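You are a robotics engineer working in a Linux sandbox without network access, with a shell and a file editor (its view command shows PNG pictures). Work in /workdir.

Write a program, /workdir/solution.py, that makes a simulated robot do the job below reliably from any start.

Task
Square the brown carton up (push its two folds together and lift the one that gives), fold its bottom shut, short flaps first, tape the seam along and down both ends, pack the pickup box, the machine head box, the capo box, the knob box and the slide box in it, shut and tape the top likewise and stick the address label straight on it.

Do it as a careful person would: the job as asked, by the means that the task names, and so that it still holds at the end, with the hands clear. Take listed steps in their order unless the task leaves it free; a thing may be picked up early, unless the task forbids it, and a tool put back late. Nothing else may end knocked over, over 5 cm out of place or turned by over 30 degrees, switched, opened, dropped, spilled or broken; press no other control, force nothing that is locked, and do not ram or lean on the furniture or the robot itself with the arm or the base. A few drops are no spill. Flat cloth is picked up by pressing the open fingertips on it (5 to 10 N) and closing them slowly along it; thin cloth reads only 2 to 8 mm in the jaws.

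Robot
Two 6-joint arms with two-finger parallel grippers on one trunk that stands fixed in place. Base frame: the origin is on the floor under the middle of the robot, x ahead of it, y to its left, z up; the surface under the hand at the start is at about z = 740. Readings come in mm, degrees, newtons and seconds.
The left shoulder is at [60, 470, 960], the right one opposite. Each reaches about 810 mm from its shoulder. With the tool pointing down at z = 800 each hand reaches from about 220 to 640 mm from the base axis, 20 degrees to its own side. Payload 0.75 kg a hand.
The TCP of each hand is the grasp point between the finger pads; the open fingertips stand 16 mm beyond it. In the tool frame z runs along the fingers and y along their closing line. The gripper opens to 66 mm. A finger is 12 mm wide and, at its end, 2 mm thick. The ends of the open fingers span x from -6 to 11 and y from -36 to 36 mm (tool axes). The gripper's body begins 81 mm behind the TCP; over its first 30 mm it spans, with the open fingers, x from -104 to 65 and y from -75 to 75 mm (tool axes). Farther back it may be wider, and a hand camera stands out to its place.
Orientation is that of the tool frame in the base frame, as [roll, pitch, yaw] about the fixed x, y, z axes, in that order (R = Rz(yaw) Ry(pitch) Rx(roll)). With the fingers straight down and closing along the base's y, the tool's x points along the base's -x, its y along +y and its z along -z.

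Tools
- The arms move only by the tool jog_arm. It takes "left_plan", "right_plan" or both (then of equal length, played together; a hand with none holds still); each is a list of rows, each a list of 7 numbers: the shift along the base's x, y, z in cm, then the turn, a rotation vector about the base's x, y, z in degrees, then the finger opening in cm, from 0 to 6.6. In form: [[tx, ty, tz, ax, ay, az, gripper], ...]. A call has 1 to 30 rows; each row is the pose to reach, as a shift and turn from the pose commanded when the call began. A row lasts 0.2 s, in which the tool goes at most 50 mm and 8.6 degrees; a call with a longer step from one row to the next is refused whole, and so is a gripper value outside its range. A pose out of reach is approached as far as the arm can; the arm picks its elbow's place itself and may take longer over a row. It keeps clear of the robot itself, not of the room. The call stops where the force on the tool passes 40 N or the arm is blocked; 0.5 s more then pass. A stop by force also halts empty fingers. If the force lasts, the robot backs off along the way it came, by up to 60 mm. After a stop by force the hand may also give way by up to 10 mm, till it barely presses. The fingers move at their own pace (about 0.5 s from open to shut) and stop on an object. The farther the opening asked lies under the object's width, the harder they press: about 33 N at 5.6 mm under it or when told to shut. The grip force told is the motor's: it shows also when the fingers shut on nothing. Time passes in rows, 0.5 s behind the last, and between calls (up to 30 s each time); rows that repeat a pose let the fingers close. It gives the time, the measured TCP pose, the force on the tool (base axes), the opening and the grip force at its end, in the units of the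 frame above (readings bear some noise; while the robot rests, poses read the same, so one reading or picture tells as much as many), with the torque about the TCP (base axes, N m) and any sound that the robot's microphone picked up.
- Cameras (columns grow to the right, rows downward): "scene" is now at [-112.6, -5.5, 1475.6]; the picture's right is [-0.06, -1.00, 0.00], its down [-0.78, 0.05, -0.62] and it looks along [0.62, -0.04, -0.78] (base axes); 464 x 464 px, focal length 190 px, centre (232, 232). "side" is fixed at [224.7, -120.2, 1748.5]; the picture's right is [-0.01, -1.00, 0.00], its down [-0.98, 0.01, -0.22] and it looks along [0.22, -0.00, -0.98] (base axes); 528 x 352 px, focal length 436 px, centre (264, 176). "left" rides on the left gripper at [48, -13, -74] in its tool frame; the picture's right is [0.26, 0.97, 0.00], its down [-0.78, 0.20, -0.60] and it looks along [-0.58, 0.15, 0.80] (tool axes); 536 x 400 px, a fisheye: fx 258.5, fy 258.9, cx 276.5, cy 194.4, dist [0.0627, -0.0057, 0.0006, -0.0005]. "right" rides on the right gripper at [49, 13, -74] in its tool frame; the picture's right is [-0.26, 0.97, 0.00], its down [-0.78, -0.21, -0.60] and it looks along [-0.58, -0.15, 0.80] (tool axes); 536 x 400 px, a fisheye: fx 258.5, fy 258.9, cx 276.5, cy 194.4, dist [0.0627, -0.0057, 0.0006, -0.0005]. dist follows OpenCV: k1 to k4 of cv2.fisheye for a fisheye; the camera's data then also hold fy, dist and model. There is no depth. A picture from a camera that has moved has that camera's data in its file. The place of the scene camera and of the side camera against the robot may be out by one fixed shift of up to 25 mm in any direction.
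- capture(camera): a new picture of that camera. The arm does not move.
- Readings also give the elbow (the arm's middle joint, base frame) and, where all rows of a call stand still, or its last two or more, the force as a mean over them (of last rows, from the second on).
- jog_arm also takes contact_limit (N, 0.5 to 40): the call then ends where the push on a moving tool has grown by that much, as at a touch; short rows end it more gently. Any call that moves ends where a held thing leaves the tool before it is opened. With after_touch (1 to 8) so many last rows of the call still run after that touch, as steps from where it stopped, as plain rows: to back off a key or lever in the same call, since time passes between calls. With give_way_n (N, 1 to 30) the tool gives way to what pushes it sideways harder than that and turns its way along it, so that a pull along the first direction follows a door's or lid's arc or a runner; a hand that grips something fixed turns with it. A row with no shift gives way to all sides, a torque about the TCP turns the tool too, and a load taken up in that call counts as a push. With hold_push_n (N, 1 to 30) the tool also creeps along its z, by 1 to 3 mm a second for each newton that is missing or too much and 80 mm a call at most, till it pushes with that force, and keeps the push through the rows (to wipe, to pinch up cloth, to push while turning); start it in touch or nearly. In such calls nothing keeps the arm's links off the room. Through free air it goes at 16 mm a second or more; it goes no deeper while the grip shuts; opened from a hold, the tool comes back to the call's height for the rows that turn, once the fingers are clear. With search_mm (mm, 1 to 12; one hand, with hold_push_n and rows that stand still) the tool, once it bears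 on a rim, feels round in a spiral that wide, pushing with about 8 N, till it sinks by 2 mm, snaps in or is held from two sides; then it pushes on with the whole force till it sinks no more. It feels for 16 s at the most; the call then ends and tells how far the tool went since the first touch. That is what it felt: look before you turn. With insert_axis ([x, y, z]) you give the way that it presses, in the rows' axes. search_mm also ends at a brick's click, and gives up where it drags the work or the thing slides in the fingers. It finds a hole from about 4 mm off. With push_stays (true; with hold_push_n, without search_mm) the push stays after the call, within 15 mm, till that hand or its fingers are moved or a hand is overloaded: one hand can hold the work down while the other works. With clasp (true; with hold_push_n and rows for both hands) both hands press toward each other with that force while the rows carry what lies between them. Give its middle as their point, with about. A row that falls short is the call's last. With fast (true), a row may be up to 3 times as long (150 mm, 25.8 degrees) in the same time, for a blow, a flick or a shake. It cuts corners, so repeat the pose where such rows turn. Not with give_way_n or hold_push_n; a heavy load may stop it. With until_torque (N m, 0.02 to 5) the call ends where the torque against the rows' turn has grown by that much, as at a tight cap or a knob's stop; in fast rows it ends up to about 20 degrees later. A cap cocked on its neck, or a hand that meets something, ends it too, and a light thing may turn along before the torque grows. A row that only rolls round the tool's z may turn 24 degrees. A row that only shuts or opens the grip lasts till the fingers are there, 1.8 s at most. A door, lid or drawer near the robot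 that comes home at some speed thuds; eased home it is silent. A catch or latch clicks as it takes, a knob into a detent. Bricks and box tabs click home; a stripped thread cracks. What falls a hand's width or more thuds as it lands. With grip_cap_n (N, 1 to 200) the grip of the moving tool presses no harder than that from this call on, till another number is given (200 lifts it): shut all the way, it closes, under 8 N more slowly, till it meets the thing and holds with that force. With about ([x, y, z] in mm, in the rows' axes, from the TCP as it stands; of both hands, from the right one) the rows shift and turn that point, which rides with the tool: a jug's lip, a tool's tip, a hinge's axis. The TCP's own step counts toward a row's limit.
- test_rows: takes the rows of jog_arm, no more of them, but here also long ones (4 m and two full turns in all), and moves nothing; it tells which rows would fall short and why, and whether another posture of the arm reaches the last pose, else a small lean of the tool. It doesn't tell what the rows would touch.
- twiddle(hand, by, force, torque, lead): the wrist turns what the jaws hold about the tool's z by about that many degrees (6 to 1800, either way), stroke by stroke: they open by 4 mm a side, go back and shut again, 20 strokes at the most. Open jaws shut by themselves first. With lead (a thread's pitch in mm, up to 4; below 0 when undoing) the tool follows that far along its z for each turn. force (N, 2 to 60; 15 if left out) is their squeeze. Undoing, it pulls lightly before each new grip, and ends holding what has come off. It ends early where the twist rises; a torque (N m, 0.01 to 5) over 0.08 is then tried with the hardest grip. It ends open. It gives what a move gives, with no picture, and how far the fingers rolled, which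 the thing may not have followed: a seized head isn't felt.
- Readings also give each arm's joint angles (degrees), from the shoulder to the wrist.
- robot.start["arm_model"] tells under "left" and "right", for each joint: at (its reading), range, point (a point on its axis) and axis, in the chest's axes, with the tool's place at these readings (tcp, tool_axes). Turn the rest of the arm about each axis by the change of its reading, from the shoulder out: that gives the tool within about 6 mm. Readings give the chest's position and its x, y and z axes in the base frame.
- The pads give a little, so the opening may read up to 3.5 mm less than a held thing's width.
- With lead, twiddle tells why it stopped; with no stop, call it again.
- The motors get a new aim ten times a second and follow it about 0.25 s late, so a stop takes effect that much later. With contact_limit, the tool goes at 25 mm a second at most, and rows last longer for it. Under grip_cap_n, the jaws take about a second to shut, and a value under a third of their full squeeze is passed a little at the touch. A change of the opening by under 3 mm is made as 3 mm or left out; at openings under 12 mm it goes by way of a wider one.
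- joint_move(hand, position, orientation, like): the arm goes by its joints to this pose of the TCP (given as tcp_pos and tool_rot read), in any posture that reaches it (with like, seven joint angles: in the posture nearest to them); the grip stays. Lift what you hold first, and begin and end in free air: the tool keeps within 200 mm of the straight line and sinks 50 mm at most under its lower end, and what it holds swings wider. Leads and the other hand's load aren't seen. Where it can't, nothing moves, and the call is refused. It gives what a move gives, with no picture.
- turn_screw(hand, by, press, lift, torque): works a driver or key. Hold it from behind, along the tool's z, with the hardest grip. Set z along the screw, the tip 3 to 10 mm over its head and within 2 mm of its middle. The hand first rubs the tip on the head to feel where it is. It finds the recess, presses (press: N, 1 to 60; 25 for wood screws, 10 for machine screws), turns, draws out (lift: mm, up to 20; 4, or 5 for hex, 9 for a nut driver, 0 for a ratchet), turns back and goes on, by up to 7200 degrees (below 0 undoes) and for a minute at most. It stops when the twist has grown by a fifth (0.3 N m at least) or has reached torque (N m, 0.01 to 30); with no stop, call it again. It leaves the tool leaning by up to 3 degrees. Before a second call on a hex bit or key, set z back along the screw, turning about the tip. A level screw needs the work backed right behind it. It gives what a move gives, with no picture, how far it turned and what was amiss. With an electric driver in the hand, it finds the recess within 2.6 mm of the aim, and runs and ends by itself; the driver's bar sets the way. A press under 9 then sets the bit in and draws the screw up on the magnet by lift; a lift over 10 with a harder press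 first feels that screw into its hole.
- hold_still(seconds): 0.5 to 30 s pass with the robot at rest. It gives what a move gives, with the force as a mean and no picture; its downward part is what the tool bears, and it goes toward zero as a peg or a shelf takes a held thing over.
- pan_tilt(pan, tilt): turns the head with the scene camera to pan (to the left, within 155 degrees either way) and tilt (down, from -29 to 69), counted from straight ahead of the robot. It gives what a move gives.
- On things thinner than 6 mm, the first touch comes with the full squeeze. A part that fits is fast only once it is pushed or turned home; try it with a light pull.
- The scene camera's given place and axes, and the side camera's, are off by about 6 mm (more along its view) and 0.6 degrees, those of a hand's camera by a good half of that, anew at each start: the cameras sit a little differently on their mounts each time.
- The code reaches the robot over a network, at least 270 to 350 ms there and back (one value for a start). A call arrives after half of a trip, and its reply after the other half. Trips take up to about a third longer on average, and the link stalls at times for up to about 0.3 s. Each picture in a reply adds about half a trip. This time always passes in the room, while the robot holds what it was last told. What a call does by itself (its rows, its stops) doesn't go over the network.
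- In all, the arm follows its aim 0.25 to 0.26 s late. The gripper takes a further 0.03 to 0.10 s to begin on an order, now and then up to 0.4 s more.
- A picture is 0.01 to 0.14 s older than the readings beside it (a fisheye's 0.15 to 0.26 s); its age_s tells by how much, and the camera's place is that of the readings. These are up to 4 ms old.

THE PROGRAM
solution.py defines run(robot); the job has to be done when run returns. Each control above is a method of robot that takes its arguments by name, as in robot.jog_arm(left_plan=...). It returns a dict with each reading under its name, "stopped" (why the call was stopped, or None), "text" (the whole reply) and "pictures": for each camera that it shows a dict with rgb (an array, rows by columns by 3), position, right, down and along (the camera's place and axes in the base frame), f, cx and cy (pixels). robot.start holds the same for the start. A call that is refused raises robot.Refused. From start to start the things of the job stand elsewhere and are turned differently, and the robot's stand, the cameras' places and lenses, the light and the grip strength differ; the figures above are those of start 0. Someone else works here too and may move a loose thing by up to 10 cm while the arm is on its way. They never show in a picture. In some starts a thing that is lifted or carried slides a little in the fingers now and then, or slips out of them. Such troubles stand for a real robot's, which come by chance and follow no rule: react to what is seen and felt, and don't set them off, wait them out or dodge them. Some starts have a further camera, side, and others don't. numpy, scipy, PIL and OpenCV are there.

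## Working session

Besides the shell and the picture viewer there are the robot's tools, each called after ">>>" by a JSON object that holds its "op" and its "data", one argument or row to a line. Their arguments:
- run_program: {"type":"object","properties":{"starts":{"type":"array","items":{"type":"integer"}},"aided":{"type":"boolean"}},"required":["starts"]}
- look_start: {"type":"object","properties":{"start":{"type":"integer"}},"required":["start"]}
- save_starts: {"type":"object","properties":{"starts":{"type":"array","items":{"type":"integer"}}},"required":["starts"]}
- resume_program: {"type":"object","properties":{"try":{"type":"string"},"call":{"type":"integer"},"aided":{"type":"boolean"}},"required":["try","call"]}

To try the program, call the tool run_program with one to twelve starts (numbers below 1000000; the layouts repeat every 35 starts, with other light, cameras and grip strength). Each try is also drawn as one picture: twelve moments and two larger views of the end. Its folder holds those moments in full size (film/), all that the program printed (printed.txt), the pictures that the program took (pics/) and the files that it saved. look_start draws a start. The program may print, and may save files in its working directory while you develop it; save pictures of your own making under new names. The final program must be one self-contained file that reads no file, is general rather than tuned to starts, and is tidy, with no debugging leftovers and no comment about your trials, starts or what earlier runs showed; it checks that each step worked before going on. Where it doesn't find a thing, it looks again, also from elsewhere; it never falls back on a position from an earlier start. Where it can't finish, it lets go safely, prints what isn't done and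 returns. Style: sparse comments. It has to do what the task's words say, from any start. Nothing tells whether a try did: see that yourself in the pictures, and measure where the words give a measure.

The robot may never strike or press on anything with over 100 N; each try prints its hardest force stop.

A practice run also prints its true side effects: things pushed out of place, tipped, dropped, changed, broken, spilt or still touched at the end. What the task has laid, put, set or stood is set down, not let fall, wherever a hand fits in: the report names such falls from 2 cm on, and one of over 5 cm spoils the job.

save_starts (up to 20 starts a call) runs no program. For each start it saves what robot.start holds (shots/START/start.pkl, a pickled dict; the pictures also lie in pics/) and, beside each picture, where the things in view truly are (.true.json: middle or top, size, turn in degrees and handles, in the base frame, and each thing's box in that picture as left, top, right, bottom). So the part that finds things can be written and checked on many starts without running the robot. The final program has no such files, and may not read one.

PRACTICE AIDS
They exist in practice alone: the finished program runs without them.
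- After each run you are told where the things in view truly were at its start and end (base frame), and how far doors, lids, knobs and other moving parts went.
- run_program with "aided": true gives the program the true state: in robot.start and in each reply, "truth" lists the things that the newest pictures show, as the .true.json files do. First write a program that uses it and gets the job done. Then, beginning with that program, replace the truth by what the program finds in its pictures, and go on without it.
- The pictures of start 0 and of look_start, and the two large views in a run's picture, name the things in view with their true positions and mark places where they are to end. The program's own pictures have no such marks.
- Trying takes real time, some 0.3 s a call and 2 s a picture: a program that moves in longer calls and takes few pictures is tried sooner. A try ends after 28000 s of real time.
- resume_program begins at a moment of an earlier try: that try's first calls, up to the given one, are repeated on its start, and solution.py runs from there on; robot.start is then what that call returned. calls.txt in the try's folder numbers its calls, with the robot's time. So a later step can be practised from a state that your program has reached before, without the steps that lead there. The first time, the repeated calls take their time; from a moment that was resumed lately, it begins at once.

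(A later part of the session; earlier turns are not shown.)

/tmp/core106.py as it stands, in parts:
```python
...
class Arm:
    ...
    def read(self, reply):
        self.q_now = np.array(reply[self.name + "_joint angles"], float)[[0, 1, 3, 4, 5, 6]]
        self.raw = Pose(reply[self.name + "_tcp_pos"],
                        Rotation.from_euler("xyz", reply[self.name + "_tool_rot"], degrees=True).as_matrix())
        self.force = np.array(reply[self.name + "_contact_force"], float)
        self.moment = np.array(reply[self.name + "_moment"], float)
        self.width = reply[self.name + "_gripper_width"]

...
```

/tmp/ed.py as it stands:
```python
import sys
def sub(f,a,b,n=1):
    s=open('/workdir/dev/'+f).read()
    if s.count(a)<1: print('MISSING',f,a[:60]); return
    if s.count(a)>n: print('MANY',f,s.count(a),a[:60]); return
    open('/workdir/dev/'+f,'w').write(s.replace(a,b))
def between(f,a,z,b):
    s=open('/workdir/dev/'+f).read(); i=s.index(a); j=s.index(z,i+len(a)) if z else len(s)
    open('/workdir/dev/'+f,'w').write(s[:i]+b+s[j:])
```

```bash
cd /workdir && sed -n 330,925p dev/job.py
```

```text
            lambda spot: np.vstack([self.carton.sweep([now, spot], spot is not now),
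                                    Carton(spot).sweep(swing_way(Carton(spot), shut.frame))]),
            lambda spot: [(left, stop_plans(spot)), (right, prise_plans(spot, 44)), (left, crease_plans(spot)),
                          (right, swing_plans(Carton(spot, skew=86), shut.frame))]
            + [(left, drag_plans(left, now.toward(spot, 0.5), spot, (-70, -108)))] * int(now.gap(spot)[1] > 5))

    def make_room(self):
        self.eyes.look_at_carton()
        self.lay_out()
        self.clear()

        def step(attempt):
            now = self.find_carton().frame
            gap, twist = now.gap(self.flat)
            if gap < 12 + 3 * attempt and twist < 5 + attempt:
                return True
            self.drag(now, self.flat, twist > 4 + attempt)
        self.retry(step, 7, "the flat carton doesn't slide")

    def drag(self, start, goal, turning):
        rig, ignore = self.rig, ("table", "carton")
        goal = start.toward(goal, min(1, 35 / max(start.gap(goal)[1], 1)))
        plans = {self.left: drag_plans(self.left, start, goal, (-70, -108)), self.right: drag_plans(self.right, start, goal, (190, 150))}
        if not turning or any(rig.choose(arm, plans[arm], ignore)[1] is None for arm in plans):
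            middle = V(WIDE, 0, 0)
            goal = start + (goal @ middle - start @ middle)
            plans = {self.right: drag_plans(self.right, start, goal, [WIDE])}
        legs = {arm: rig.begin(arm, plans[arm], 40, ignore) for arm in plans}
        rig.move({arm: legs[arm][0] for arm in legs}, step=15)
        deeper = self.feel({arm: legs[arm][0][-1] for arm in legs}, 11)
        note(self, 'drag1', *legs)
        rig.move({arm: [pose + deeper[arm] for pose in legs[arm][1]] for arm in legs}, step=8)
        note(self, 'drag2', *legs)
        rig.move({arm: legs[arm][2] for arm in legs}, step=12)
        self.eyes.expect(frame=goal, skew=2)

    # -- squaring up

    def square(self):
        def step(attempt):
            skew = self.find_carton().skew
            if skew > 82 - max(0, attempt - 1):
                return True
            if 7 < skew < 22:
                # Half open, it would tip up whole, so it is pressed flat again.
                self.drag(self.carton.frame, self.flat, False)
            stop = self.set_stop()
            if skew < 22:
                self.prise(stop, attempt)
            self.crease(stop)
        self.retry(step, 9, "the carton doesn't square up")

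    def approach(self, arm, plans, grip):
        """Go to the start of some plans, look at the carton from there and correct the start."""
        self.rig.begin(arm, plans(self.carton), grip, ("table", "carton"))
        self.rig.settle(arm)
        return self.rig.begin(arm, plans(self.eyes.look_at_carton()), grip, ("table", "carton"))

    def skim(self, arm, near, down, ahead, height):
        """Fingers that are pressed along the table jam, so they feel for it and then go at a height over it."""
        self.rig.move({arm: near}, step=12)
        self.rig.settle(arm)
        self.rig.move({arm: down}, step=4)
        clear = EZ * (np.clip(arm.now.p[2] - down.p[2], 0, 11) + height)
        note(self, 'felt', arm)
        self.rig.move({arm: [down + clear, ahead + clear]}, step=4)

    def set_stop(self):
        near, (down, ahead), (upright,), leave = self.approach(self.left, lambda tube: stop_plans(tube.frame), 0)
        ahead = ahead if self.carton.skew < 22 else upright
        self.skim(self.left, near[1], down, ahead, 3)
        self.rig.move({self.left: ahead}, step=4)
        note(self, 'stop', self.left)
        return upright, leave

    def prise(self, stop, attempt):
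        rig, left, right = self.rig, self.left, self.right
        near, touch, lift, swing, leave = self.approach(right, lambda tube: prise_plans(tube.frame, 44 + 4 * min(attempt, 3)), 66)
        # The next time, the fingers go higher if they jam now, and else lower.
        height, self.skimming = self.skimming, min(self.skimming + 1.5, 1)
        self.skim(right, near[1], *touch, height)
        self.skimming = max(height - 2, -4.5)
        note(self, 'touch', left, right)
        rig.move({right: lift}, step=4)
        note(self, 'lifted', left, right)
        if (right.now.p - right.aim.p) @ self.carton.frame.R[:, 0] > 30:
            rig.move({right: lift[::-1] + [near[1]]}, step=10)
            raise Mishap("the fold doesn't lift")
        self.together({left: [stop[0]], right: swing}, step=8)
        note(self, 'swung', left, right)
        self.eyes.expect(skew=30)
        rig.move({right: leave + [leave[-1] + EZ * 40]}, step=10)

    def crease(self, stop):
        rig, left, right = self.rig, self.left, self.right
        near, cradle, (firm,), leave = self.approach(right, lambda tube: cradle_plans(tube.frame, tube.skew), 45)
        if self.carton.skew < 20:
            raise Mishap("the carton has fallen flat")
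        rig.move({right: near[1]}, step=12)
        rig.settle(right)
        rig.move({right: cradle}, step=6)
        note(self, 'arc', left, right)
        self.bear_on(right, firm, 19)
        note(self, 'cradled', left, right)
        rig.move({left: stop[1]}, step=10)
        self.eyes.expect(skew=90)
        near, fold, back = self.approach(left, lambda tube: crease_plans(tube.frame), 0)
        if abs(self.carton.skew - 90) < 12:
            self.bear_on(right, firm + self.carton.frame.R[:, 0] * np.clip(2.5 * (self.carton.skew - 91), -10, 10), 27)
            note(self, 'firm', right)
            rig.move({left: near + fold}, step=8)
            note(self, 'creased', left, right)
            rig.move({left: back}, step=12)
            self.eyes.expect(skew=85, flaps=(48, 0, 0, 0))
        rig.move({right: leave}, step=5)

    # -- turning it

    def swings(self, carton, goal):
        """Plans to carry the carton by a flap that keep it clear of what stands near, if there are any."""
        gaps = self.room.gauge(("table", "stand", "carton"))

        def cost(swerve):
            gap = gaps(dots(carton.sweep(swing_way(carton, goal, swerve), 2))).min()
            return np.linalg.norm(swerve) / 6 + 2 * max(0, 20 - gap)
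        swerves = sorted(map(np.array, product((0, -30), (0, -35, -70, 35), (0, 20))), key=cost)
        for limit, swerve in product((40, np.inf), swerves):
            plans = swing_plans(carton, goal, swerve)
            if self.rig.choose(self.right, plans, ("carton",), lenient=True)[0] < limit:
                log('swerve', swerve, round(cost(swerve)))
                return plans
        return None

    def swing(self, carton, goal):
        """Carry the carton by a flap till it is as a goal has it. False where the arm can't."""
        rig, arm, plans = self.rig, self.right, self.swings(carton, goal.rim)
        if not plans:
            return False
        back, (pinch,), carry, (down,), leave = rig.begin(arm, plans, 34, ("carton",))
        rig.settle(arm)
        rig.move({arm: pinch}, step=10)
        if not 0.5 < rig.fingers(arm, 0) < 7 and not DRY:
            rig.fingers(arm, 34)
            rig.move({arm: back})
            raise Mishap("the flap isn't gripped")
        arm.bear(0.1)
        try:
            rig.move({arm: carry}, step=10, swing=4)
            note(self, 'upended', arm)
            rig.move({arm: down - EZ * 2}, step=4)
        finally:
            arm.bear()
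            rig.fingers(arm, 34)
            self.eyes.expect(**vars(goal))
        rig.move({arm: leave}, step=12)
        return True

    def upend(self):
        def step(_):
            carton = self.find_carton()
            if carton.standing:
                self.claims.pop("lying" if carton.floored else "flat", None)
                return True
            rim = self.work + EZ * (UPRIGHT if carton.floored else BOTTOM_UP)
            if not self.swing(carton, carton.but(frame=rim, standing=True)):
                raise Awkward("the right arm can't stand the carton up from there")
        self.retry(step, 6, "the carton isn't stood on end")

    def clasp(self, start, end, quarter=0):
        rig = self.rig
        legs = {arm: rig.begin(arm, clasp_plans(arm, start, end, quarter), 0, ("carton",)) for arm in rig.arms}
        rig.move({arm: legs[arm][0][1] for arm in legs})
        rig.settle(*rig.arms)
        rig.move({arm: legs[arm][1] for arm in legs}, step=3)
        note(self, 'clasp0', *rig.arms)
        # Fingertips that press too hard lodge in the card, so the squeeze is set by how far the arms give.
        inward = {arm: start.R[:, 0] * arm.side for arm in legs}
        more = (13 - sum((arm.aim.p - arm.now.p) @ inward[arm] for arm in legs)) / 2
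        squeeze = {arm: Pose(arm.aim.R.T @ inward[arm] * more) for arm in legs}
        for k, size in ((1, 3), (2, 10), (3, 4)):
            rig.move({arm: [pose @ squeeze[arm] for pose in legs[arm][k]] for arm in legs}, step=size, swing=4)
            note(self, f'clasp{k}', *rig.arms)
        rig.move({arm: arm.now for arm in legs}, step=4)
        note(self, 'eased', *rig.arms)
        rig.move({arm: [pose + (arm.aim.p - legs[arm][3][0].p) for pose in legs[arm][4]] for arm in legs}, step=8)
        note(self, 'let go', *rig.arms)

    def find_carton(self):
        """Look at the carton, and set it back if it has got away from where the hands can work on it."""
        for _ in range(3):
            self.eyes.stand_back()
            views = self.eyes.see()
            carton = self.eyes.look_at_carton(views)
            if self.claims:
                self.clear(views)
            goal = self.work + EZ * (carton.frame.p[2] - TABLE) if carton.standing else self.lying if carton.floored else self.flat
            slack = (8, 3) if self.awkward else (30, 9) if carton.standing else (np.inf, np.inf)
            self.awkward = False
            if np.all(np.less(carton.frame.gap(goal), slack)):
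                break
            limp = not carton.floored and carton.flaps[:2].min() < 70
            if carton.skew < 65 and not carton.standing:
                self.drag(carton.frame, goal, carton.frame.gap(goal)[1] > 4)
            elif not (limp and self.swing(carton, carton.but(frame=goal))):
                middle = EZ * (-45 if carton.standing else WIDE)
                self.clasp(carton.frame + middle, goal + middle)
                self.eyes.expect(frame=goal)
        return carton

    def turn_on_side(self):
        def step(_):
            carton = self.find_carton()
            if not carton.standing:
                return True
            self.clasp(carton.frame - EZ * BALANCE, self.lying @ ON_SIDE, 90)
            self.eyes.expect(frame=self.lying, standing=False, flaps=(0, 0, 0, 0), floored=True)
        self.retry(step, 6, "the carton isn't turned over")

    # -- flaps

    def spread(self):
        rig = self.rig

        def step(_):
            carton = self.find_carton()
            if carton.flaps[2:].max() < -8:
                return True
            legs = {arm: rig.begin(arm, spread_plans(arm, carton.frame, max(angle, -4)), 0, ("carton",))
                    for arm, angle in zip(rig.arms, carton.flaps[:1:-1])}
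            rig.settle(*rig.arms)
            for k in range(3):
                rig.move({arm: legs[arm][k] for arm in legs}, step=8)
                note(self, f'spread{k}', *rig.arms)
            self.eyes.expect(flaps=(0, 0, -18, -18))
        self.retry(step, 5, "the flaps don't stay open")

    def fold_shut(self):
        """The carton slides away from a flap that is being folded, so the other hand always bears on it."""
        rig, left, right = self.rig, self.left, self.right

        def step(attempt):
            near, far = self.find_carton().flaps[2:]
            if min(near, far) > 40:
                return True
            wedged = near <= 40 and far < 20
            if wedged:
                self.fold_short((95, 90, 99)[attempt % 3])
            first, second = (left, right) if wedged or near > 40 else (right, left)
            leave = self.fold_long(first)
            if wedged:
                rig.move({right: right.aim + EZ * max(0, self.carton.frame.p[2] + 112 - right.aim.p[2])}, step=12)
            if self.eyes.look_at_carton().flaps[2 if first is left else 3] < 65:
                raise Mishap("a long flap isn't down")
            rig.move({second: self.fold_long(second)}, step=12)
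            rig.move({first: leave}, step=8)
            self.eyes.expect(flaps=(90, 90, 50, 50))
        self.retry(step, 8, "the flaps don't stay folded")

    def fold_short(self, depth):
        rig, left, right, carton = self.rig, self.left, self.right, self.carton
        first = rig.begin(left, short_flap_plans(carton.frame, depth), 66, ("carton",))
        second = rig.begin(right, wedge_plans(carton.frame), 66, ("carton",))
        rig.settle(left, right)
        way = [first[1][1] + EZ * 50] * 2 + first[1][2:] if carton.flaps[0] > 25 else first[0][1:] + first[1]
        self.together({left: way, right: second[0][1:] + second[1]}, step=8)
        note(self, 'short flaps', left, right)
        rig.move({right: second[2]}, step=5)
        note(self, 'wedge', left, right)
        rig.move({left: first[2]}, step=12)
        self.eyes.expect(flaps=(90, 90, *carton.flaps[2:]))
        rig.begin(left, near_flap_plans(carton.frame, carton.flaps[2]), 66, ("carton",))
        if self.eyes.look_at_carton().flaps[:2].min() < 72:
            raise Mishap("a short flap has sprung up")

    def fold_long(self, arm):
        """Fold a long flap and bear on it. Gives the way off it."""
        k, plans, grip = (2, near_flap_plans, 66) if arm is self.left else (3, far_flap_plans, 0)
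        near, fold, leave = self.rig.begin(arm, plans(self.carton.frame, self.carton.flaps[k]), grip, ("carton",))
        self.rig.move({arm: near[1:] + fold}, step=8 if k == 2 else 6)
        note(self, 'near flap' if k == 2 else 'far flap', *self.rig.arms)
        self.eyes.expect(flaps=np.where(np.arange(4) == 5 - k, self.carton.flaps, 90))
        return leave

    # -- taping

    def can_hoist(self, gun, limit):
        return self.rig.choose(self.right, gun_plans(gun), ("gun", "table"), lenient=True)[0] < limit

    def gun_moves(self, gun):
        """How to set right a gun that can't be taken up, the best first: pairs of a goal and the plans for it."""
        flat, rest = place(*gun.p[:2], TABLE + 29, gun.yaw), max(GUN_RESTS, key=lambda rest: rest.R[2] @ gun.R[2])
        flipped, gaps = rest.R[2, 2] < -0.5, self.room.gauge(("gun", "table"))
        home = place(450, np.clip(gun.p[1], -650, -520), TABLE + 29, 15) if flipped else self.gun_home or place(*flat.p, 10)
        shove = lambda goal, part: (gun.toward(goal, part), shove_plans(gun, gun.toward(goal, part)))
        rolls = [shove(flat, 0.56)] if abs(rest.R[2, 2]) < 0.5 else []
        if home.gap(flat)[0] < 70:
            yield from rolls
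        for _, spot in sorted(around(home, (0, 40, -40), (0, 40, -40), (0, -15)), key=lambda pair: pair[0]):
            if gaps(np.column_stack([spot @ GUN_BALLS[:, :3], GUN_BALLS[:, 3]])).min() > 0 and self.can_hoist(spot, 40):
                if flipped:
                    yield spot, flip_plans(gun, spot)
                if max(gun.gap(spot @ rest)) > 12:
                    # The wrist may not turn as far as is needed in one go.
                    yield from (shove(spot @ rest, part) for part in (1, 0.6, 0.3))
        yield from rolls

    def ready_gun(self):
        """Look at the gun, and set it right if it has fallen over or lies where it can't be taken up."""
        rig, arm = self.rig, self.right
        for _ in range(7):
            gun = self.eyes.find_gun()
            if gun.R[2, 2] > 0.999 and self.can_hoist(gun, 80):
                return gun
            goal, plans = next((move for move in self.gun_moves(gun) if rig.choose(arm, move[1], ("gun",), lenient=True)[0] < 70),
                               (None, None))
            log('SHOVE GUN', goal and (goal.p, round(goal.yaw), goal.R[2], len(plans)))
            if goal is None:
                break
            near, way = rig.begin(arm, plans, 58, ("gun",))
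            rig.settle(arm)
            rig.move({arm: near[1:]}, step=10)
            rig.fingers(arm, 0)
            with suppress(Mishap):
                rig.move({arm: way}, step=8, swing=4)
            note(self, 'shoved', arm)
            rig.fingers(arm, 52)
            self.eyes.put_gun(goal)
            self.draw_back()
            self.eyes.stand_back(arm)
        raise Trouble("the tape gun can't be set right")

    def fetch_gun(self):
        rig, arm, gun = self.rig, self.right, self.ready_gun()
        plans = inside(gun.inv(), [rig.begin(arm, gun_plans(gun), 55, ("gun", "table"))])
        for slack in (25, 7):
            rig.settle(arm)
            if not self.eyes.look_at_gun() or max(self.eyes.gun.gap(gun)) > slack:
                raise Mishap("the tape gun has moved")
            gun = self.eyes.gun
            near, grip, lift = inside(gun, plans)[0]
            rig.move({arm: near[1] if slack > 10 else grip}, step=10)
        if not 15 < rig.fingers(arm, 0) < 45 and not DRY:
            rig.fingers(arm, 55)
            raise Mishap("the tape gun isn't gripped")
        note(self, 'gun gripped', arm)
        del self.room["gun"], self.room["gun handle"]
        gun = gun.turned(EZ * (heading(grip[0].R[:, 2]) - gun.yaw), arm.now.p)
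        self.first_hold, self.gun_home = gun.inv() @ arm.now, self.gun_home or gun
        self.carry_gun(self.first_hold)
        rig.move({arm: lift}, step=10, swing=4)
        note(self, 'hoisted', arm)

    def carry_gun(self, hold):
        """Take note of how the gun lies in the hand. False where it has turned far from how it was gripped."""
        self.hold = hold
        self.right.bear(0.5, np.column_stack([hold.inv() @ GUN_BALLS[:, :3], GUN_BALLS[:, 3]]))
        return hold.gap(self.first_hold)[1] < 16

    def has_gun(self):
        if self.hold and self.right.width < 10 and not DRY:
            self.eyes.put_gun(place(*(self.right.now @ self.hold.inv()).p[:2], self.gun_home.p[2], self.gun_home.yaw))
            self.right.bear()
            self.hold = None
            self.eyes.stand_back()
        return self.hold is not None

    def return_gun(self, _=0):
        rig, arm = self.rig, self.right
        if self.gun_home is None:
            return True
        if not self.has_gun():
            self.fetch_gun()

        def plans():
            # A gun that hangs askew turns back in the fingers as the table takes it.
            last = self.hold if self.carry_gun(self.hold) else self.first_hold
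            return [[[pose @ self.hold.toward(last, k / 5) for k, pose in enumerate(way[::-1])]] for way in hoists(self.gun_home)]
        rig.begin(arm, plans(), None, ("table",))
        self.hold = self.eyes.gun_in_hand(arm, self.hold)
        down, = rig.begin(arm, plans(), None, ("table",))
        rig.settle(arm)
        try:
            rig.move({arm: down[1:]}, step=10, swing=4)
            self.bear_on(arm, down[-1] - EZ * 7, 2)
        except Mishap:
            if arm.now.gap(down[-1])[0] > 15:
                raise
        note(self, 'gun down', arm)
        arm.bear()
        self.eyes.put_gun(self.gun_home)
        self.hold = self.gun_home = None
        rig.fingers(arm, 55)
        with suppress(Mishap):
            rig.move({arm: arm.aim + EZ * 63})
        return True

    def tape(self):
        def step(attempt):
            if attempt:
                self.fold_shut()
            try:
                self.retry(self.start_tape, 4, "the tape doesn't take")
                self.run_tape()
            except Trouble as trouble:
                print("trying again:", trouble)
                log('MISHAP', trouble)
                self.draw_back()
            self.retry(self.return_gun, 4, "the tape gun isn't put back")
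            self.eyes.stand_back()
            along, down_ends = self.eyes.seam_taped()
            if along and not down_ends and attempt >= 2:
                print("not made sure: the tape down the ends")
            return along and (down_ends or attempt >= 2)
        self.retry(step, 5, "the seam isn't taped")

    def tape_way(self):
        plans = tape_plans(self.carton.frame, self.hold)
        return next((plan for plan in plans if self.rig.rate(self.right, sum(plan, []), ("carton",), lenient=True)[0] < 60), plans[-1])

    def start_tape(self, attempt):
        """With the flaps held down, press the tape's end on the carton's wall and draw it up to the rim."""
        rig, left, right, eyes = self.rig, self.left, self.right, self.eyes
        eyes.stand_back(left)
        if not self.has_gun():
            self.fetch_gun()
        for _ in range(3):
            rig.begin(right, [self.tape_way()], None, ("carton",))
            views, hold = eyes.see(), self.hold
            if not self.carry_gun(eyes.gun_in_hand(right, hold, views)) and attempt != 2:
                self.return_gun()
                raise Mishap("the tape gun has turned in the fingers")
            if max(hold.gap(self.hold)) < 4:
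                break
        eyes.look_at_carton(views)
        near, press, _ = rig.begin(left, span_plans(self.carton.frame), 66, ("carton",))
        rig.settle(left)
        rig.move({left: near[1:] + press}, step=8)
        note(self, 'span', left)
        eyes.expect(flaps=(90, 90, 90, 90))
        if eyes.look_at_carton().flaps[2:].min() < 75:
            raise Mishap("the long flaps aren't pressed down")
        near, start = self.tape_way()[:2]
        rig.move({right: near[:2]}, step=15)
        rig.settle(right)
        rig.sounds.clear()
        for harder in (0, 8):
            rig.move({right: near[2:] + [pose - self.carton.frame.R[:, 0] * harder for pose in start]}, step=4)
            note(self, 'tape', right, roller=True)
            if "rip" in self.heard() or DRY:
                return True
        rig.move({right: near[1]}, step=8)
        raise Mishap("no tape comes off the roll")

    def run_tape(self):
        """Once the tape sticks, the gun has to go on to where it cuts it."""
        rig, left, right = self.rig, self.left, self.right

        def roll(poses, step):
            for pose in poses:
                with suppress(Mishap):
                    rig.move({right: pose}, step=step, swing=step / 2)
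                note(self, 'tape', right, roller=True)
        first, *rest = self.tape_way()[2:]
        roll(first, 5)
        try:
            rig.move({left: left.aim + EZ * 70}, step=8)
            ahead = np.vstack([right.balls(q) for q in (right.follow(dense(sum(rest, [right.aim]))) or [right.q])[::3]])
            rig.begin(left, steady_plans(self.carton.frame), 22, ("carton",), ahead)
            self.eyes.look_at_carton()
            _, touch, (firm,), _ = rig.begin(left, steady_plans(self.carton.frame), 22, ("carton",), ahead)
            rig.move({left: touch}, step=6)
            self.bear_on(left, firm, 12)
            note(self, 'steady', left)
        except Mishap as mishap:
            print("going on with the carton not held:", mishap)
            self.eyes.stand_back(left)
        second, wall, off = self.tape_way()[3:]
        roll(second + wall[:1], 5)
        # Tape comes off only under some force, which shows in how far the arm gives.
        inward, roller = self.carton.frame.R[:, 0], self.hold.inv() @ ROLLER
        lacking = np.clip(13.5 - (right.aim @ roller - right.now @ roller) @ inward, 0, 8)
        for harder in (0, 7, 14):
            down = [pose + inward * (lacking + harder) for pose in wall]
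            roll(down[1::-1] if harder else down[:1], 5)
            rig.sounds.clear()
            roll(down[1:], 5)
            if self.heard()[:1] == ["rip"] or DRY:
                break
        roll(off, 6)
        rig.move({left: left.aim + EZ * 78}, step=10)
        self.eyes.stand_back(left)

    # -- packing

    def pack(self):
        self.claims.clear()
        for name in BOXES:
            self.retry(lambda _: self.eyes.box_in_carton(name) or self.pack_box(name), 8, f"the {name} isn't packed")
            self.packed[name] = self.eyes.boxes.pop(name)
            del self.room[name]

    def pack_box(self, name):
        eyes, arm = self.eyes, self.right
        eyes.look_at_boxes()
        size, side = eyes.sizes[name], int(name in STACKS[1])
        floor = sum(eyes.sizes[other][2] for other in STACKS[side] if other in self.packed)

        def goal(watcher=None):
            if watcher:
                eyes.look_at_carton()
            return self.carton.frame @ place((2 * side - 1) * (40 + min(16, size[0] / 2 - 18)), 0,
                                             6 - HIGH + floor + size[2] / 2, end + 180 * (1 - side))

        for hold in self.pickable(name, arm, packing=True):
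            end = 0 if hold.p[0] < 0 else 180
            if self.reachable(arm, goal() @ hold, name, ignore=("carton",), height=180):
                self.eyes.stand_back(self.left)
                return self.carry(name, arm, hold, goal, ("carton",))
        # The left hand brings it, or else a box that is in the way, to where the right hand can take it.
        centre = V(295, 5)
        others = sorted(set(eyes.boxes) - {name}, key=lambda other: np.linalg.norm(eyes.boxes[other].p[:2] - centre))
        hand_over = lambda limit: self.relocate(
            name, centre, suits=lambda spot: spot.p[1] < 90 and any(self.pickable(name, arm, spot, limit, True)))
        if not (hand_over(12) or any(self.relocate(other, V(380, 300)) for other in others
                                     if np.linalg.norm(eyes.boxes[other].p[:2] - centre) < 140)
                or hand_over(24) or not any(self.pickable(name, self.left)) and self.rake(name)):
            raise Trouble(f"the {name} is out of reach")

    # -- the label

    def label(self):
        self.retry(self.peel, 5, "the label isn't taken")
        self.retry(self.lay, 3, "the label isn't laid on")
        self.retry(self.smooth, 3, "the label isn't pressed down")

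    def plan_label(self, label):
        """Which hand is to take the label and how, and where the carton must stand for that."""
        rig, ways = self.rig, []
        for cost, work in sorted(around(self.work, (0, 35), (0, -45, -75), (0, -15)), key=lambda pair: pair[0]):
            self.room["carton"] = Carton(work + EZ * UPRIGHT, True, 90, [90] * 4, True).block()
            for arm in rig.arms:
                spot = label_spot(work + EZ * UPRIGHT, arm)
                base = cost - 3 * arm.side + rig.choose(rig.other(arm), dab_plans(spot, (52, -50)), ("carton",))[0]
                ways += [(base + hold.gap(label_holds()[0])[0] + rig.choose(arm, [peel_plan(label, hold)], ("feeder",))[0]
                          + rig.choose(arm, [lay_plan(spot, hold)], ("carton",))[0], work, arm, hold) for hold in label_holds()]
            if min(way[0] for way in ways) < cost + 40:
                break
        self.eyes.expect()
        return min(ways, key=lambda way: way[0])[1:]

    def peel(self, attempt):
        rig, eyes = self.rig, self.eyes
        self.work, *self.sticker = self.plan_label(eyes.look_at_label())
        arm, hold = self.sticker
        self.find_carton()
        label = eyes.look_at_label()
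        rig.begin(arm, [peel_plan(label, hold)], 30, ("feeder",))
        rig.settle(arm)
        near, pinch, peel = rig.begin(arm, [peel_plan(eyes.look_at_label(), hold)], 30, ("feeder",))
        rig.move({arm: near[1]}, step=10)
        rig.settle(arm)
        rig.move({arm: pinch[0] + eyes.label.R[:, 0] * 2 * attempt}, step=8)
        rig.fingers(arm, 0)
        rig.move({arm: peel}, step=6)
        return not eyes.label_on_feeder()

    def lay(self, _):
        rig, (arm, hold) = self.rig, self.sticker
        other = rig.other(arm)
        rig.begin(arm, [lay_plan(label_spot(self.carton.frame, arm), hold)], None, ("carton",))
        self.eyes.look_at_carton()
        near, lay, leave = lay_plan(label_spot(self.carton.frame, arm), hold)
        rig.move({arm: near[1]})
        rig.settle(arm)
        rig.move({arm: lay}, step=6)
        note(self, 'laid', arm)
        near, dabs, _ = rig.begin(other, dab_plans(label_spot(self.carton.frame, arm), (46, 30, 14, 0)), 0, ("carton",))
        rig.move({other: near[1]})
        rig.settle(other)
        with suppress(Mishap):
            rig.move({other: dabs}, step=7)
        rig.fingers(arm, 14)
        rig.move({arm: leave}, step=5)
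        rig.move({other: other.aim + EZ * 25})
        return True

    def smooth(self, attempt):
        rig, arm = self.rig, self.sticker[0]
        other = rig.other(arm)
        self.eyes.stand_back(*[arm, other][:attempt + 1])
        self.eyes.look_at_carton()
        spot = label_spot(self.carton.frame, arm) + EZ * 2 * attempt
        near, dabs, leave = rig.begin(other, dab_plans(spot, (-7, -17, -28, -39, -50, 7, 22, 38, 52)), 0, ("carton",))
        rig.move({other: near[1:] + dabs + leave}, step=7)
        self.eyes.stand_back()
        return self.eyes.label_on_carton(label_spot(self.carton.frame, arm))
```

View /workdir/runs/108_start21/film.png

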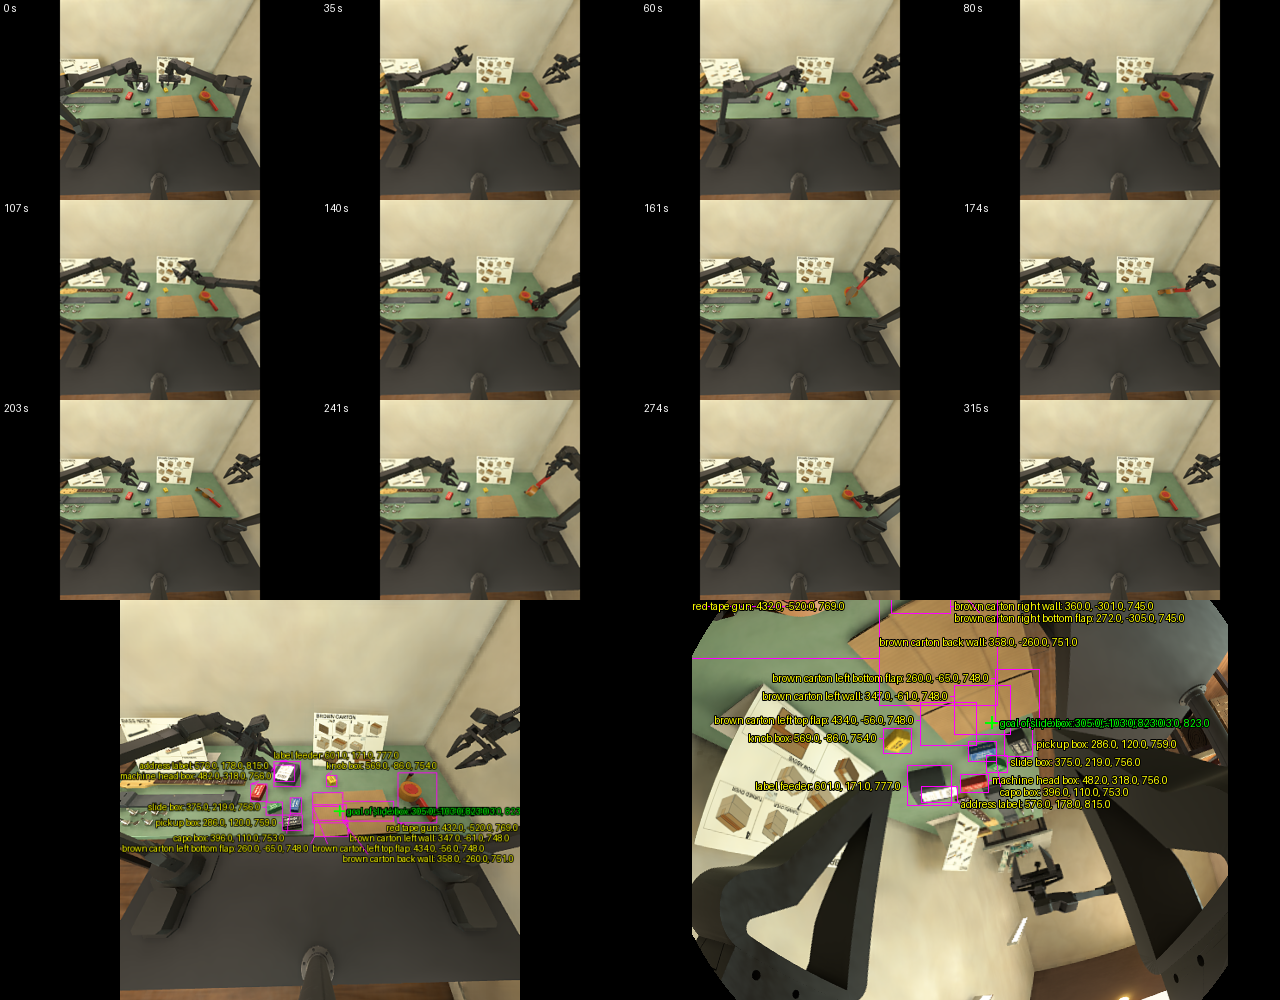

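```bash
cd /workdir && cat runs/108_start21/log.txt | /tmp/f 230 | tail -45
```

```text
 see gun #58 72/1 [ 438. -514.6 769. ] 11 err[10. 4.4 0. ] 0.1 
begin restore right 12.5 [3] 4 [-19.2 -4. 132. -0.6 54.8 -33.6]
flip #62 r e[-1.3 -2.6 -4.1] F[-0.2 0.9 -6.6] w22 | C[349, -101, 742] yaw-87 
[([433.0, -516.0, 843.0], 12.0)]
flip #64 r e[ 0.6 -1.6 -6.5] F[ 0.4 -0. -6.3] w22 | C[349, -101, 742] yaw-87 lw=2 
[([475.0, -512.0, 923.0], 11.0)]
flip #66 r e[ 0.3 -0.4 -2.1] F[-0.9 -5.6 -6.6] w22 | C[349, -101, 742] yaw-87 lw=2 
[([380.0, -530.0, 914.0], -169.0)]
flip #68 r e[ 0.4 0.9 -2.2] F[-0.4 -1.8 -5.6] w22 | C[349, -101, 742] yaw-87 lw=2 
[([414.0, -514.0, 913.0], 115.0)]
flip #70 r e[-0.1 -1.5 -4.1] F[-2.4 -7. -7.3] w22 | C[349, -101, 742] yaw-87 lw=2 
[([491.0, -544.0, 907.0], 33.0)]
flip #72 r e[ 1.9 -1.1 17.3] F[ 1.5 3.6 11.9] w22 | C[349, -101, 742] yaw-87 lw=2 
[([495.0, -543.0, 891.0], 33.0)]
flip #74 r e[-1. 0.8 0.8] F[2.3 6.2 1. ] w22 | C[349, -101, 742] yaw-87 lw=2 
[([486.0, -547.0, 873.0], 31.0)]
flip #76 r e[-0.8 0.3 0.6] F[ 2. 4.8 -0.4] w22 | C[349, -101, 742] yaw-87 lw=2 
[([463.0, -559.0, 862.0], 31.0)]
flip #78 r e[-1.4 0.5 0.2] F[ 2.4 4.7 -0.5] w22 | C[349, -101, 742] yaw-87 lw=2 
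[([443.0, -571.0, 842.0], 31.0)]
flip #80 r e[ 3.3 2.4 12.7] F[-3.8 -8.9 34.5] w22 | C[349, -101, 742] yaw-87 
[([467.0, -562.0, 767.0], 30.0)]
RESYNC right False [ 7. -4.9 17.9]
 rests [(144, 166), (40, 219), (138, 207), (210, 131)] [(140, 179), (44, 218), (171, 157), (235, 112)]
 see gun #92 235/112 [ 477.5 -559. 765.7] 31 err[10.5 3. -1.3] 0.4 [ 0.1 0. -1. ]
SHOVE GUN (array([ 450., -559., 769.]), 15, array([0., 0., 1.]), 4)
begin ready_gun right 8.1 [3] 4 [-25.2 7.3 120.5 -0.6 55.1 -59.9]
shoved #103 r e[ 4. 2.6 12. ] F[-3.9 -9.1 35.1] w22 | C[349, -101, 742] yaw-87 
TEXT 104 stops so far: 1, the hardest at 40 N
TEXT 104 stopped in row 1 (right hand): the force on the tool passed its limit at 40 N (the readings are from after the stop); the commanded pose is now the measured one
RESYNC right False [ 6.9 -4.7 16.5]
 see gun #110 68/1 [ 461.3 -559.3 769. ] 16 err[10.3 4.7 0. ] 0.5 
begin fetch_gun right 8.0 [1] 252 [-37.4 7.8 137.5 88.2 39.3 46.5]
 see gun #115 104/3 [ 461.2 -559.6 769. ] 16 err[10.2 4.4 0. ] 0.6 
 see gun #121 81/2 [ 461.2 -559.5 769. ] 16 err[10.2 4.5 0. ] 0.6 
gun gripped #123 r e[2.1 1.2 1.4] F[-2.3 -1.5 1.8] w22 | C[349, -101, 742] yaw-87 lw=2 
hoisted #124 r e[ 0.9 -0.1 -0.8] F[-0.3 -0.9 -7.7] w22 | C[349, -101, 742] yaw-87 lw=2 
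begin return_gun right 7.2 [2] 7 [-11.7 9.9 92.1 -12.5 87.9 119.4]
 see gun #129 133/29 [ 422.8 -557.2 939. ] 50 err[ 8.8 4.8 -2. ] 0.9 [3.4 1.3]
begin return_gun right 7.7 [2] 7 [-11. 9.1 93. -13.4 87.6 121. ]
gun down #135 r e[0.4 1.1 5. ] F[ 0.8 -4. 8.5] w22 | C[349, -101, 742] yaw-87 
 see gun #142 72/1 [ 442.1 -516.5 769. ] 10 err[10.1 3.5 0. ] 0.1 
```

>>> {"op": "resume_program", "data": {
  "try": "107_start2",
  "call": 49,
  "aided": true
}}

```text
start 2: the program ran to its end; ended at 386 s after 111 calls; force stops 0; side effects: none; picture: runs/109_start2/film.png
truly, at the start (base frame, mm): brown carton middle [412.0, -52.0, 742.0], turned -85.0 degrees; pickup box middle [314.0, 264.0, 759.0], turned -20.0 degrees; brown carton inside top [368.0, -56.0, 823.0], turned -85.0 degrees; machine head box middle [439.0, 281.0, 756.0], turned 37.0 degrees; capo box middle [366.0, 119.0, 753.0], turned 6.0 degrees; knob box middle [666.0, 139.0, 754.0], turned -137.0 degrees; slide box middle [536.0, 142.0, 756.0], turned -150.0 degrees; address label middle [584.0, 273.0, 815.0], turned -98.0 degrees; brown carton front bottom flap middle [321.0, -60.0, 742.0], turned to 0.0 degrees (shut 90.0, open 0.0); brown carton left bottom flap middle [322.0, -19.0, 748.0], turned to 0.0 degrees (shut 90.0, open 0.0); brown carton back bottom flap middle [334.0, -219.0, 751.0], turned to 0.0 degrees (shut 90.0, open 0.0); brown carton left wall middle [409.0, -12.0, 748.0], turned to 2.0 degrees (shut 90.0, open 0.0); brown carton back wall middle [425.0, -212.0, 751.0], turned to 178.0 degrees (shut 90.0, open 0.0); label feeder middle [609.0, 269.0, 777.0], turned -98.0 degrees; brown carton front top flap middle [503.0, -45.0, 742.0], turned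 to 0.0 degrees (shut 90.0, open 0.0); brown carton left top flap middle [496.0, -5.0, 748.0], turned to 0.0 degrees (shut 90.0, open 0.0)
truly, at the end (base frame, mm): brown carton middle [412.0, -52.0, 742.0], turned -85.0 degrees; pickup box middle [314.0, 264.0, 759.0], turned -20.0 degrees; brown carton inside top [368.0, -56.0, 823.0], turned -85.0 degrees; machine head box middle [439.0, 281.0, 756.0], turned 37.0 degrees; capo box middle [366.0, 119.0, 753.0], turned 6.0 degrees; knob box middle [666.0, 139.0, 754.0], turned -137.0 degrees; slide box middle [536.0, 142.0, 756.0], turned -150.0 degrees; address label middle [584.0, 273.0, 815.0], turned -98.0 degrees; red tape gun middle [416.0, -453.0, 769.0], turned 9.0 degrees; brown carton left wall middle [409.0, -12.0, 748.0], turned to 2.0 degrees (shut 90.0, open 0.0); brown carton left bottom flap middle [322.0, -19.0, 748.0], turned to 0.0 degrees (shut 90.0, open 0.0); brown carton left top flap middle [496.0, -5.0, 748.0], turned to 0.0 degrees (shut 90.0, open 0.0); brown carton front bottom flap middle [321.0, -60.0, 742.0], turned to 0.0 degrees (shut 90.0, open 0.0); label feeder middle [609.0, 269.0, 777.0], turned -98.0 degrees; brown carton right bottom flap middle [341.0, -259.0, 745.0], turned to -0.0 degrees (shut 90.0, open 0.0); brown carton front top flap middle [503.0, -45.0, 742.0], turned to 0.0 degrees (shut 90.0, open 0.0)
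truly, parts that move: brown carton front bottom flap turns from 90 (shut) to 0 (open) degrees: 0 at the start, 0 to 0 on the way, 0 at the end; brown carton left bottom flap turns from 90 (shut) to 0 (open) degrees: 0 at the start, 0 to 0 on the way, 0 at the end; brown carton back bottom flap turns from 90 (shut) to 0 (open) degrees: 0 at the start, 0 to 0 on the way, 0 at the end; brown carton left wall turns from 90 (shut) to 0 (open) degrees: 2 at the start, 2 to 2 on the way, 2 at the end; brown carton back wall turns from 90 (shut) to 0 (open) degrees: 178 at the start, 178 to 178 on the way, 178 at the end; brown carton front top flap turns from 90 (shut) to 0 (open) degrees: 0 at the start, 0 to 0 on the way, 0 at the end; brown carton left top flap turns from 90 (shut) to 0 (open) degrees: 0 at the start, 0 to 0 on the way, 0 at the end; brown carton back top flap turns from 90 (shut) to 0 (open) degrees: 0 at the start, 0 to 0 on the way, 0 at the end
```

```bash
cd /workdir && cat runs/109_start2/log.txt | /tmp/f 200 | tail -45; grep -n "def flip_plans" -A22 dev/plans.py
```

```text
flip #56 r e[-0. -2.3 -3. ] F[-0.6 0.1 -6.2] w22 | C[412, -52, 742] yaw-85 lw=2 
[([420.0, -451.0, 843.0], 9.0)]
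flip #58 r e[-0.6 -1.5 -4.4] F[ 1. 0.7 -6.5] w22 | C[412, -52, 742] yaw-85 lw=2 
[([455.0, -446.0, 920.0], 9.0)]
flip #60 r e[-0.3 0.3 -2.2] F[ 0.1 -4. -6.5] w22 | C[412, -52, 742] yaw-85 lw=2 
[([357.0, -462.0, 915.0], -170.0)]
flip #62 r e[ 0.1 0.9 -1.9] F[ 0.9 -0.4 -3.5] w22 | C[412, -52, 742] yaw-85 lw=2 
[([397.0, -438.0, 914.0], 112.0)]
flip #64 r e[ 0.8 -1.5 -4.9] F[-1.7 -5.7 -6.1] w22 | C[412, -52, 742] yaw-85 lw=2 
[([504.0, -533.0, 907.0], 32.0)]
flip #66 r e[ 0.2 -1.2 11.5] F[2.1 2.6 6.9] w22 | C[412, -52, 742] yaw-85 lw=2 
[([513.0, -528.0, 889.0], 31.0)]
flip #68 r e[0.5 0.2 0.2] F[0.7 5. 0.3] w22 | C[412, -52, 742] yaw-85 lw=2 
[([494.0, -539.0, 873.0], 32.0)]
flip #70 r e[-0.5 0.4 0.5] F[1.9 4.3 0.4] w22 | C[412, -52, 742] yaw-85 lw=2 
[([471.0, -551.0, 862.0], 32.0)]
flip #72 r e[-0.3 0.5 0.6] F[ 2. 5.2 -0.6] w22 | C[412, -52, 742] yaw-85 lw=2 
[([451.0, -563.0, 843.0], 31.0)]
flip #74 r e[2.7 0.9 9.9] F[-2.2 -8.7 30.1] w22 | C[412, -52, 742] yaw-85 lw=2 
[([474.0, -553.0, 767.0], 31.0)]
 rests [(148, 159), (47, 256), (157, 192), (210, 115)] [(143, 189), (93, 266), (165, 184), (242, 94)]
 see gun #85 242/94 [ 476.5 -556.2 764.5] 31 err[ 2.5 -3.2 -2.5] 0.1 [ 0.1 0. -1. ]
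SHOVE GUN (array([ 450. , -556.2, 769. ]), 15, array([0., 0., 1.]), 4)
begin ready_gun right 8.2 [3] 4 [-24.5 6.5 121.5 1.2 53.1 -55.4]
TEXT 91 stopped in row 7 (right hand): the held thing left the tool; the commanded pose is now the measured one
STOP stopped in row 7 (right hand): the held thing left the tool; the commanded pose is now the measured one []
shoved #96 r e[-3.6 -7.9 -9.1] F[-0.1 0. 2.2] w0 | C[412, -52, 742] yaw-85 lw=2 
RESYNC right True [-5.9 2. -6.7]
 see gun #103 46/20 [ 480.1 -557.5 769. ] 23 err[ 5.1 -3.5 2. ] -21.8 
 rests [(141, 154), (21, 222), (140, 188), (234, 110)] [(145, 149), (48, 174), (171, 173), (243, 100)]
 see gun #110 243/100 [ 477.8 -556.7 765.1] 45 err[ 2.8 -2.7 -1.9] 0.5 [ 0.1 0. -1. ]
SHOVE GUN (array([ 450. , -556.7, 769. ]), 15, array([0., 0., 1.]), 4)
begin ready_gun right 8.1 [3] 4 [-27.4 10.8 115.2 1.2 54.9 -72.7]
shoved #120 r e[ 3.8 -0.1 8.8] F[-2.6 -8.5 29.6] w22 | C[412, -52, 742] yaw-85 lw=2 
 see gun #126 74/1 [ 461.3 -556.4 769. ] 16 err[ 2.3 -1.4 0. ] 0.1 
begin fetch_gun right 12.4 [0] 252 [-36.9 7.2 137.9 89.6 37.5 50.5]
 see gun #133 121/3 [ 462.2 -556.5 769. ] 16 err[ 3.2 -1.5 0. ] 0.3 
 see gun #139 98/5 [ 461.7 -556.8 769. ] 16 err[ 2.7 -1.8 0. ] 0.2 
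gun gripped #141 r e[-0.9 1.3 0.9] F[-1.6 -1.4 3.3] w22 | C[412, -52, 742] yaw-85 lw=2 
hoisted #142 r e[-1.9 -0. -1.6] F[-0.2 0.6 -6.8] w22 | C[412, -52, 742] yaw-85 lw=2 
begin return_gun right 17.3 [2] 7 [ -2.8 4. 99.7 -8.9 86.7 134. ]
 see gun #147 155/28 [ 397.8 -495.4 938.3] 46 err[ 2.8 -1.4 -2.7] 0.6 [2.6 0.7]
begin return_gun right 19.9 [2] 7 [ -3. 3.7 99.5 -8.7 86.6 134.1]
gun down #153 r e[-0.1 2. 1.4] F[ 0.2 -4. 6.1] w22 | C[412, -52, 742] yaw-85 lw=2 
 see gun #160 78/1 [ 419.8 -455.1 769. ] 9 err[ 3.8 -2.1 0. ] 0.0 
252:def flip_plans(gun, goal):
253-    """A gun on its wrong side is lifted by its tail till it has swung down in the fingers, spun round and laid down again."""
254-    def plan(roll, spin):
255-        at = lambda pose, roll, ahead, z, lean=0: Pose(pose @ TAIL + Rz(pose.yaw) @ V(ahead, 0, z), pointing(pose.yaw, lean, roll))
256-        up = [at(gun, roll, *key) for key in ((20, 150, 15), (100, 280, 42), (100, 285))]
257-        down = [at(goal, roll + 180, *key) for key in ((140, 285), (135, 246), (81, 226), (41, 204), (0, 166), (0, 0))]
258-        half = up[-1].turned(EZ * (wrap(goal.yaw - gun.yaw) + spin) / 2, up[-1].p)
259-        return [[at(gun, roll, 0, z) for z in (110, 50, 2)], [*up, half, *down]]
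260-    return [plan(roll, spin) for roll in (180, 0) for spin in (180, -180)]
261-
262-
263-def label_holds():
264-    return [tip(V(17 - LABEL[0] / 2, 0, 0), pointing(0, 63, roll) @ Ry(skew))
265-            for skew in (0, 15, -15, 30, -30) for roll in (90, -90)]
266-
267-
268-def label_spot(rim, arm):
269-    """The label's place on the near long flap, turned as a hand brings it."""
270-    return rim @ place(0, -WIDE / 2, CARD / 2, 90 - 90 * arm.side)
271-
272-
273-def peel_plan(label, hold):
274-    at = lambda back, z: label @ (hold + V(-back, 0, z))
```

```bash
cd /workdir && exec python3 - <<'E'
exec(open('/tmp/ed.py').read())
sub('plans.py',"(41, 204), (0, 166), (0, 0))]","(41, 204), (0, 166), (0, 9))]")
E
```

```text
(no output)
```

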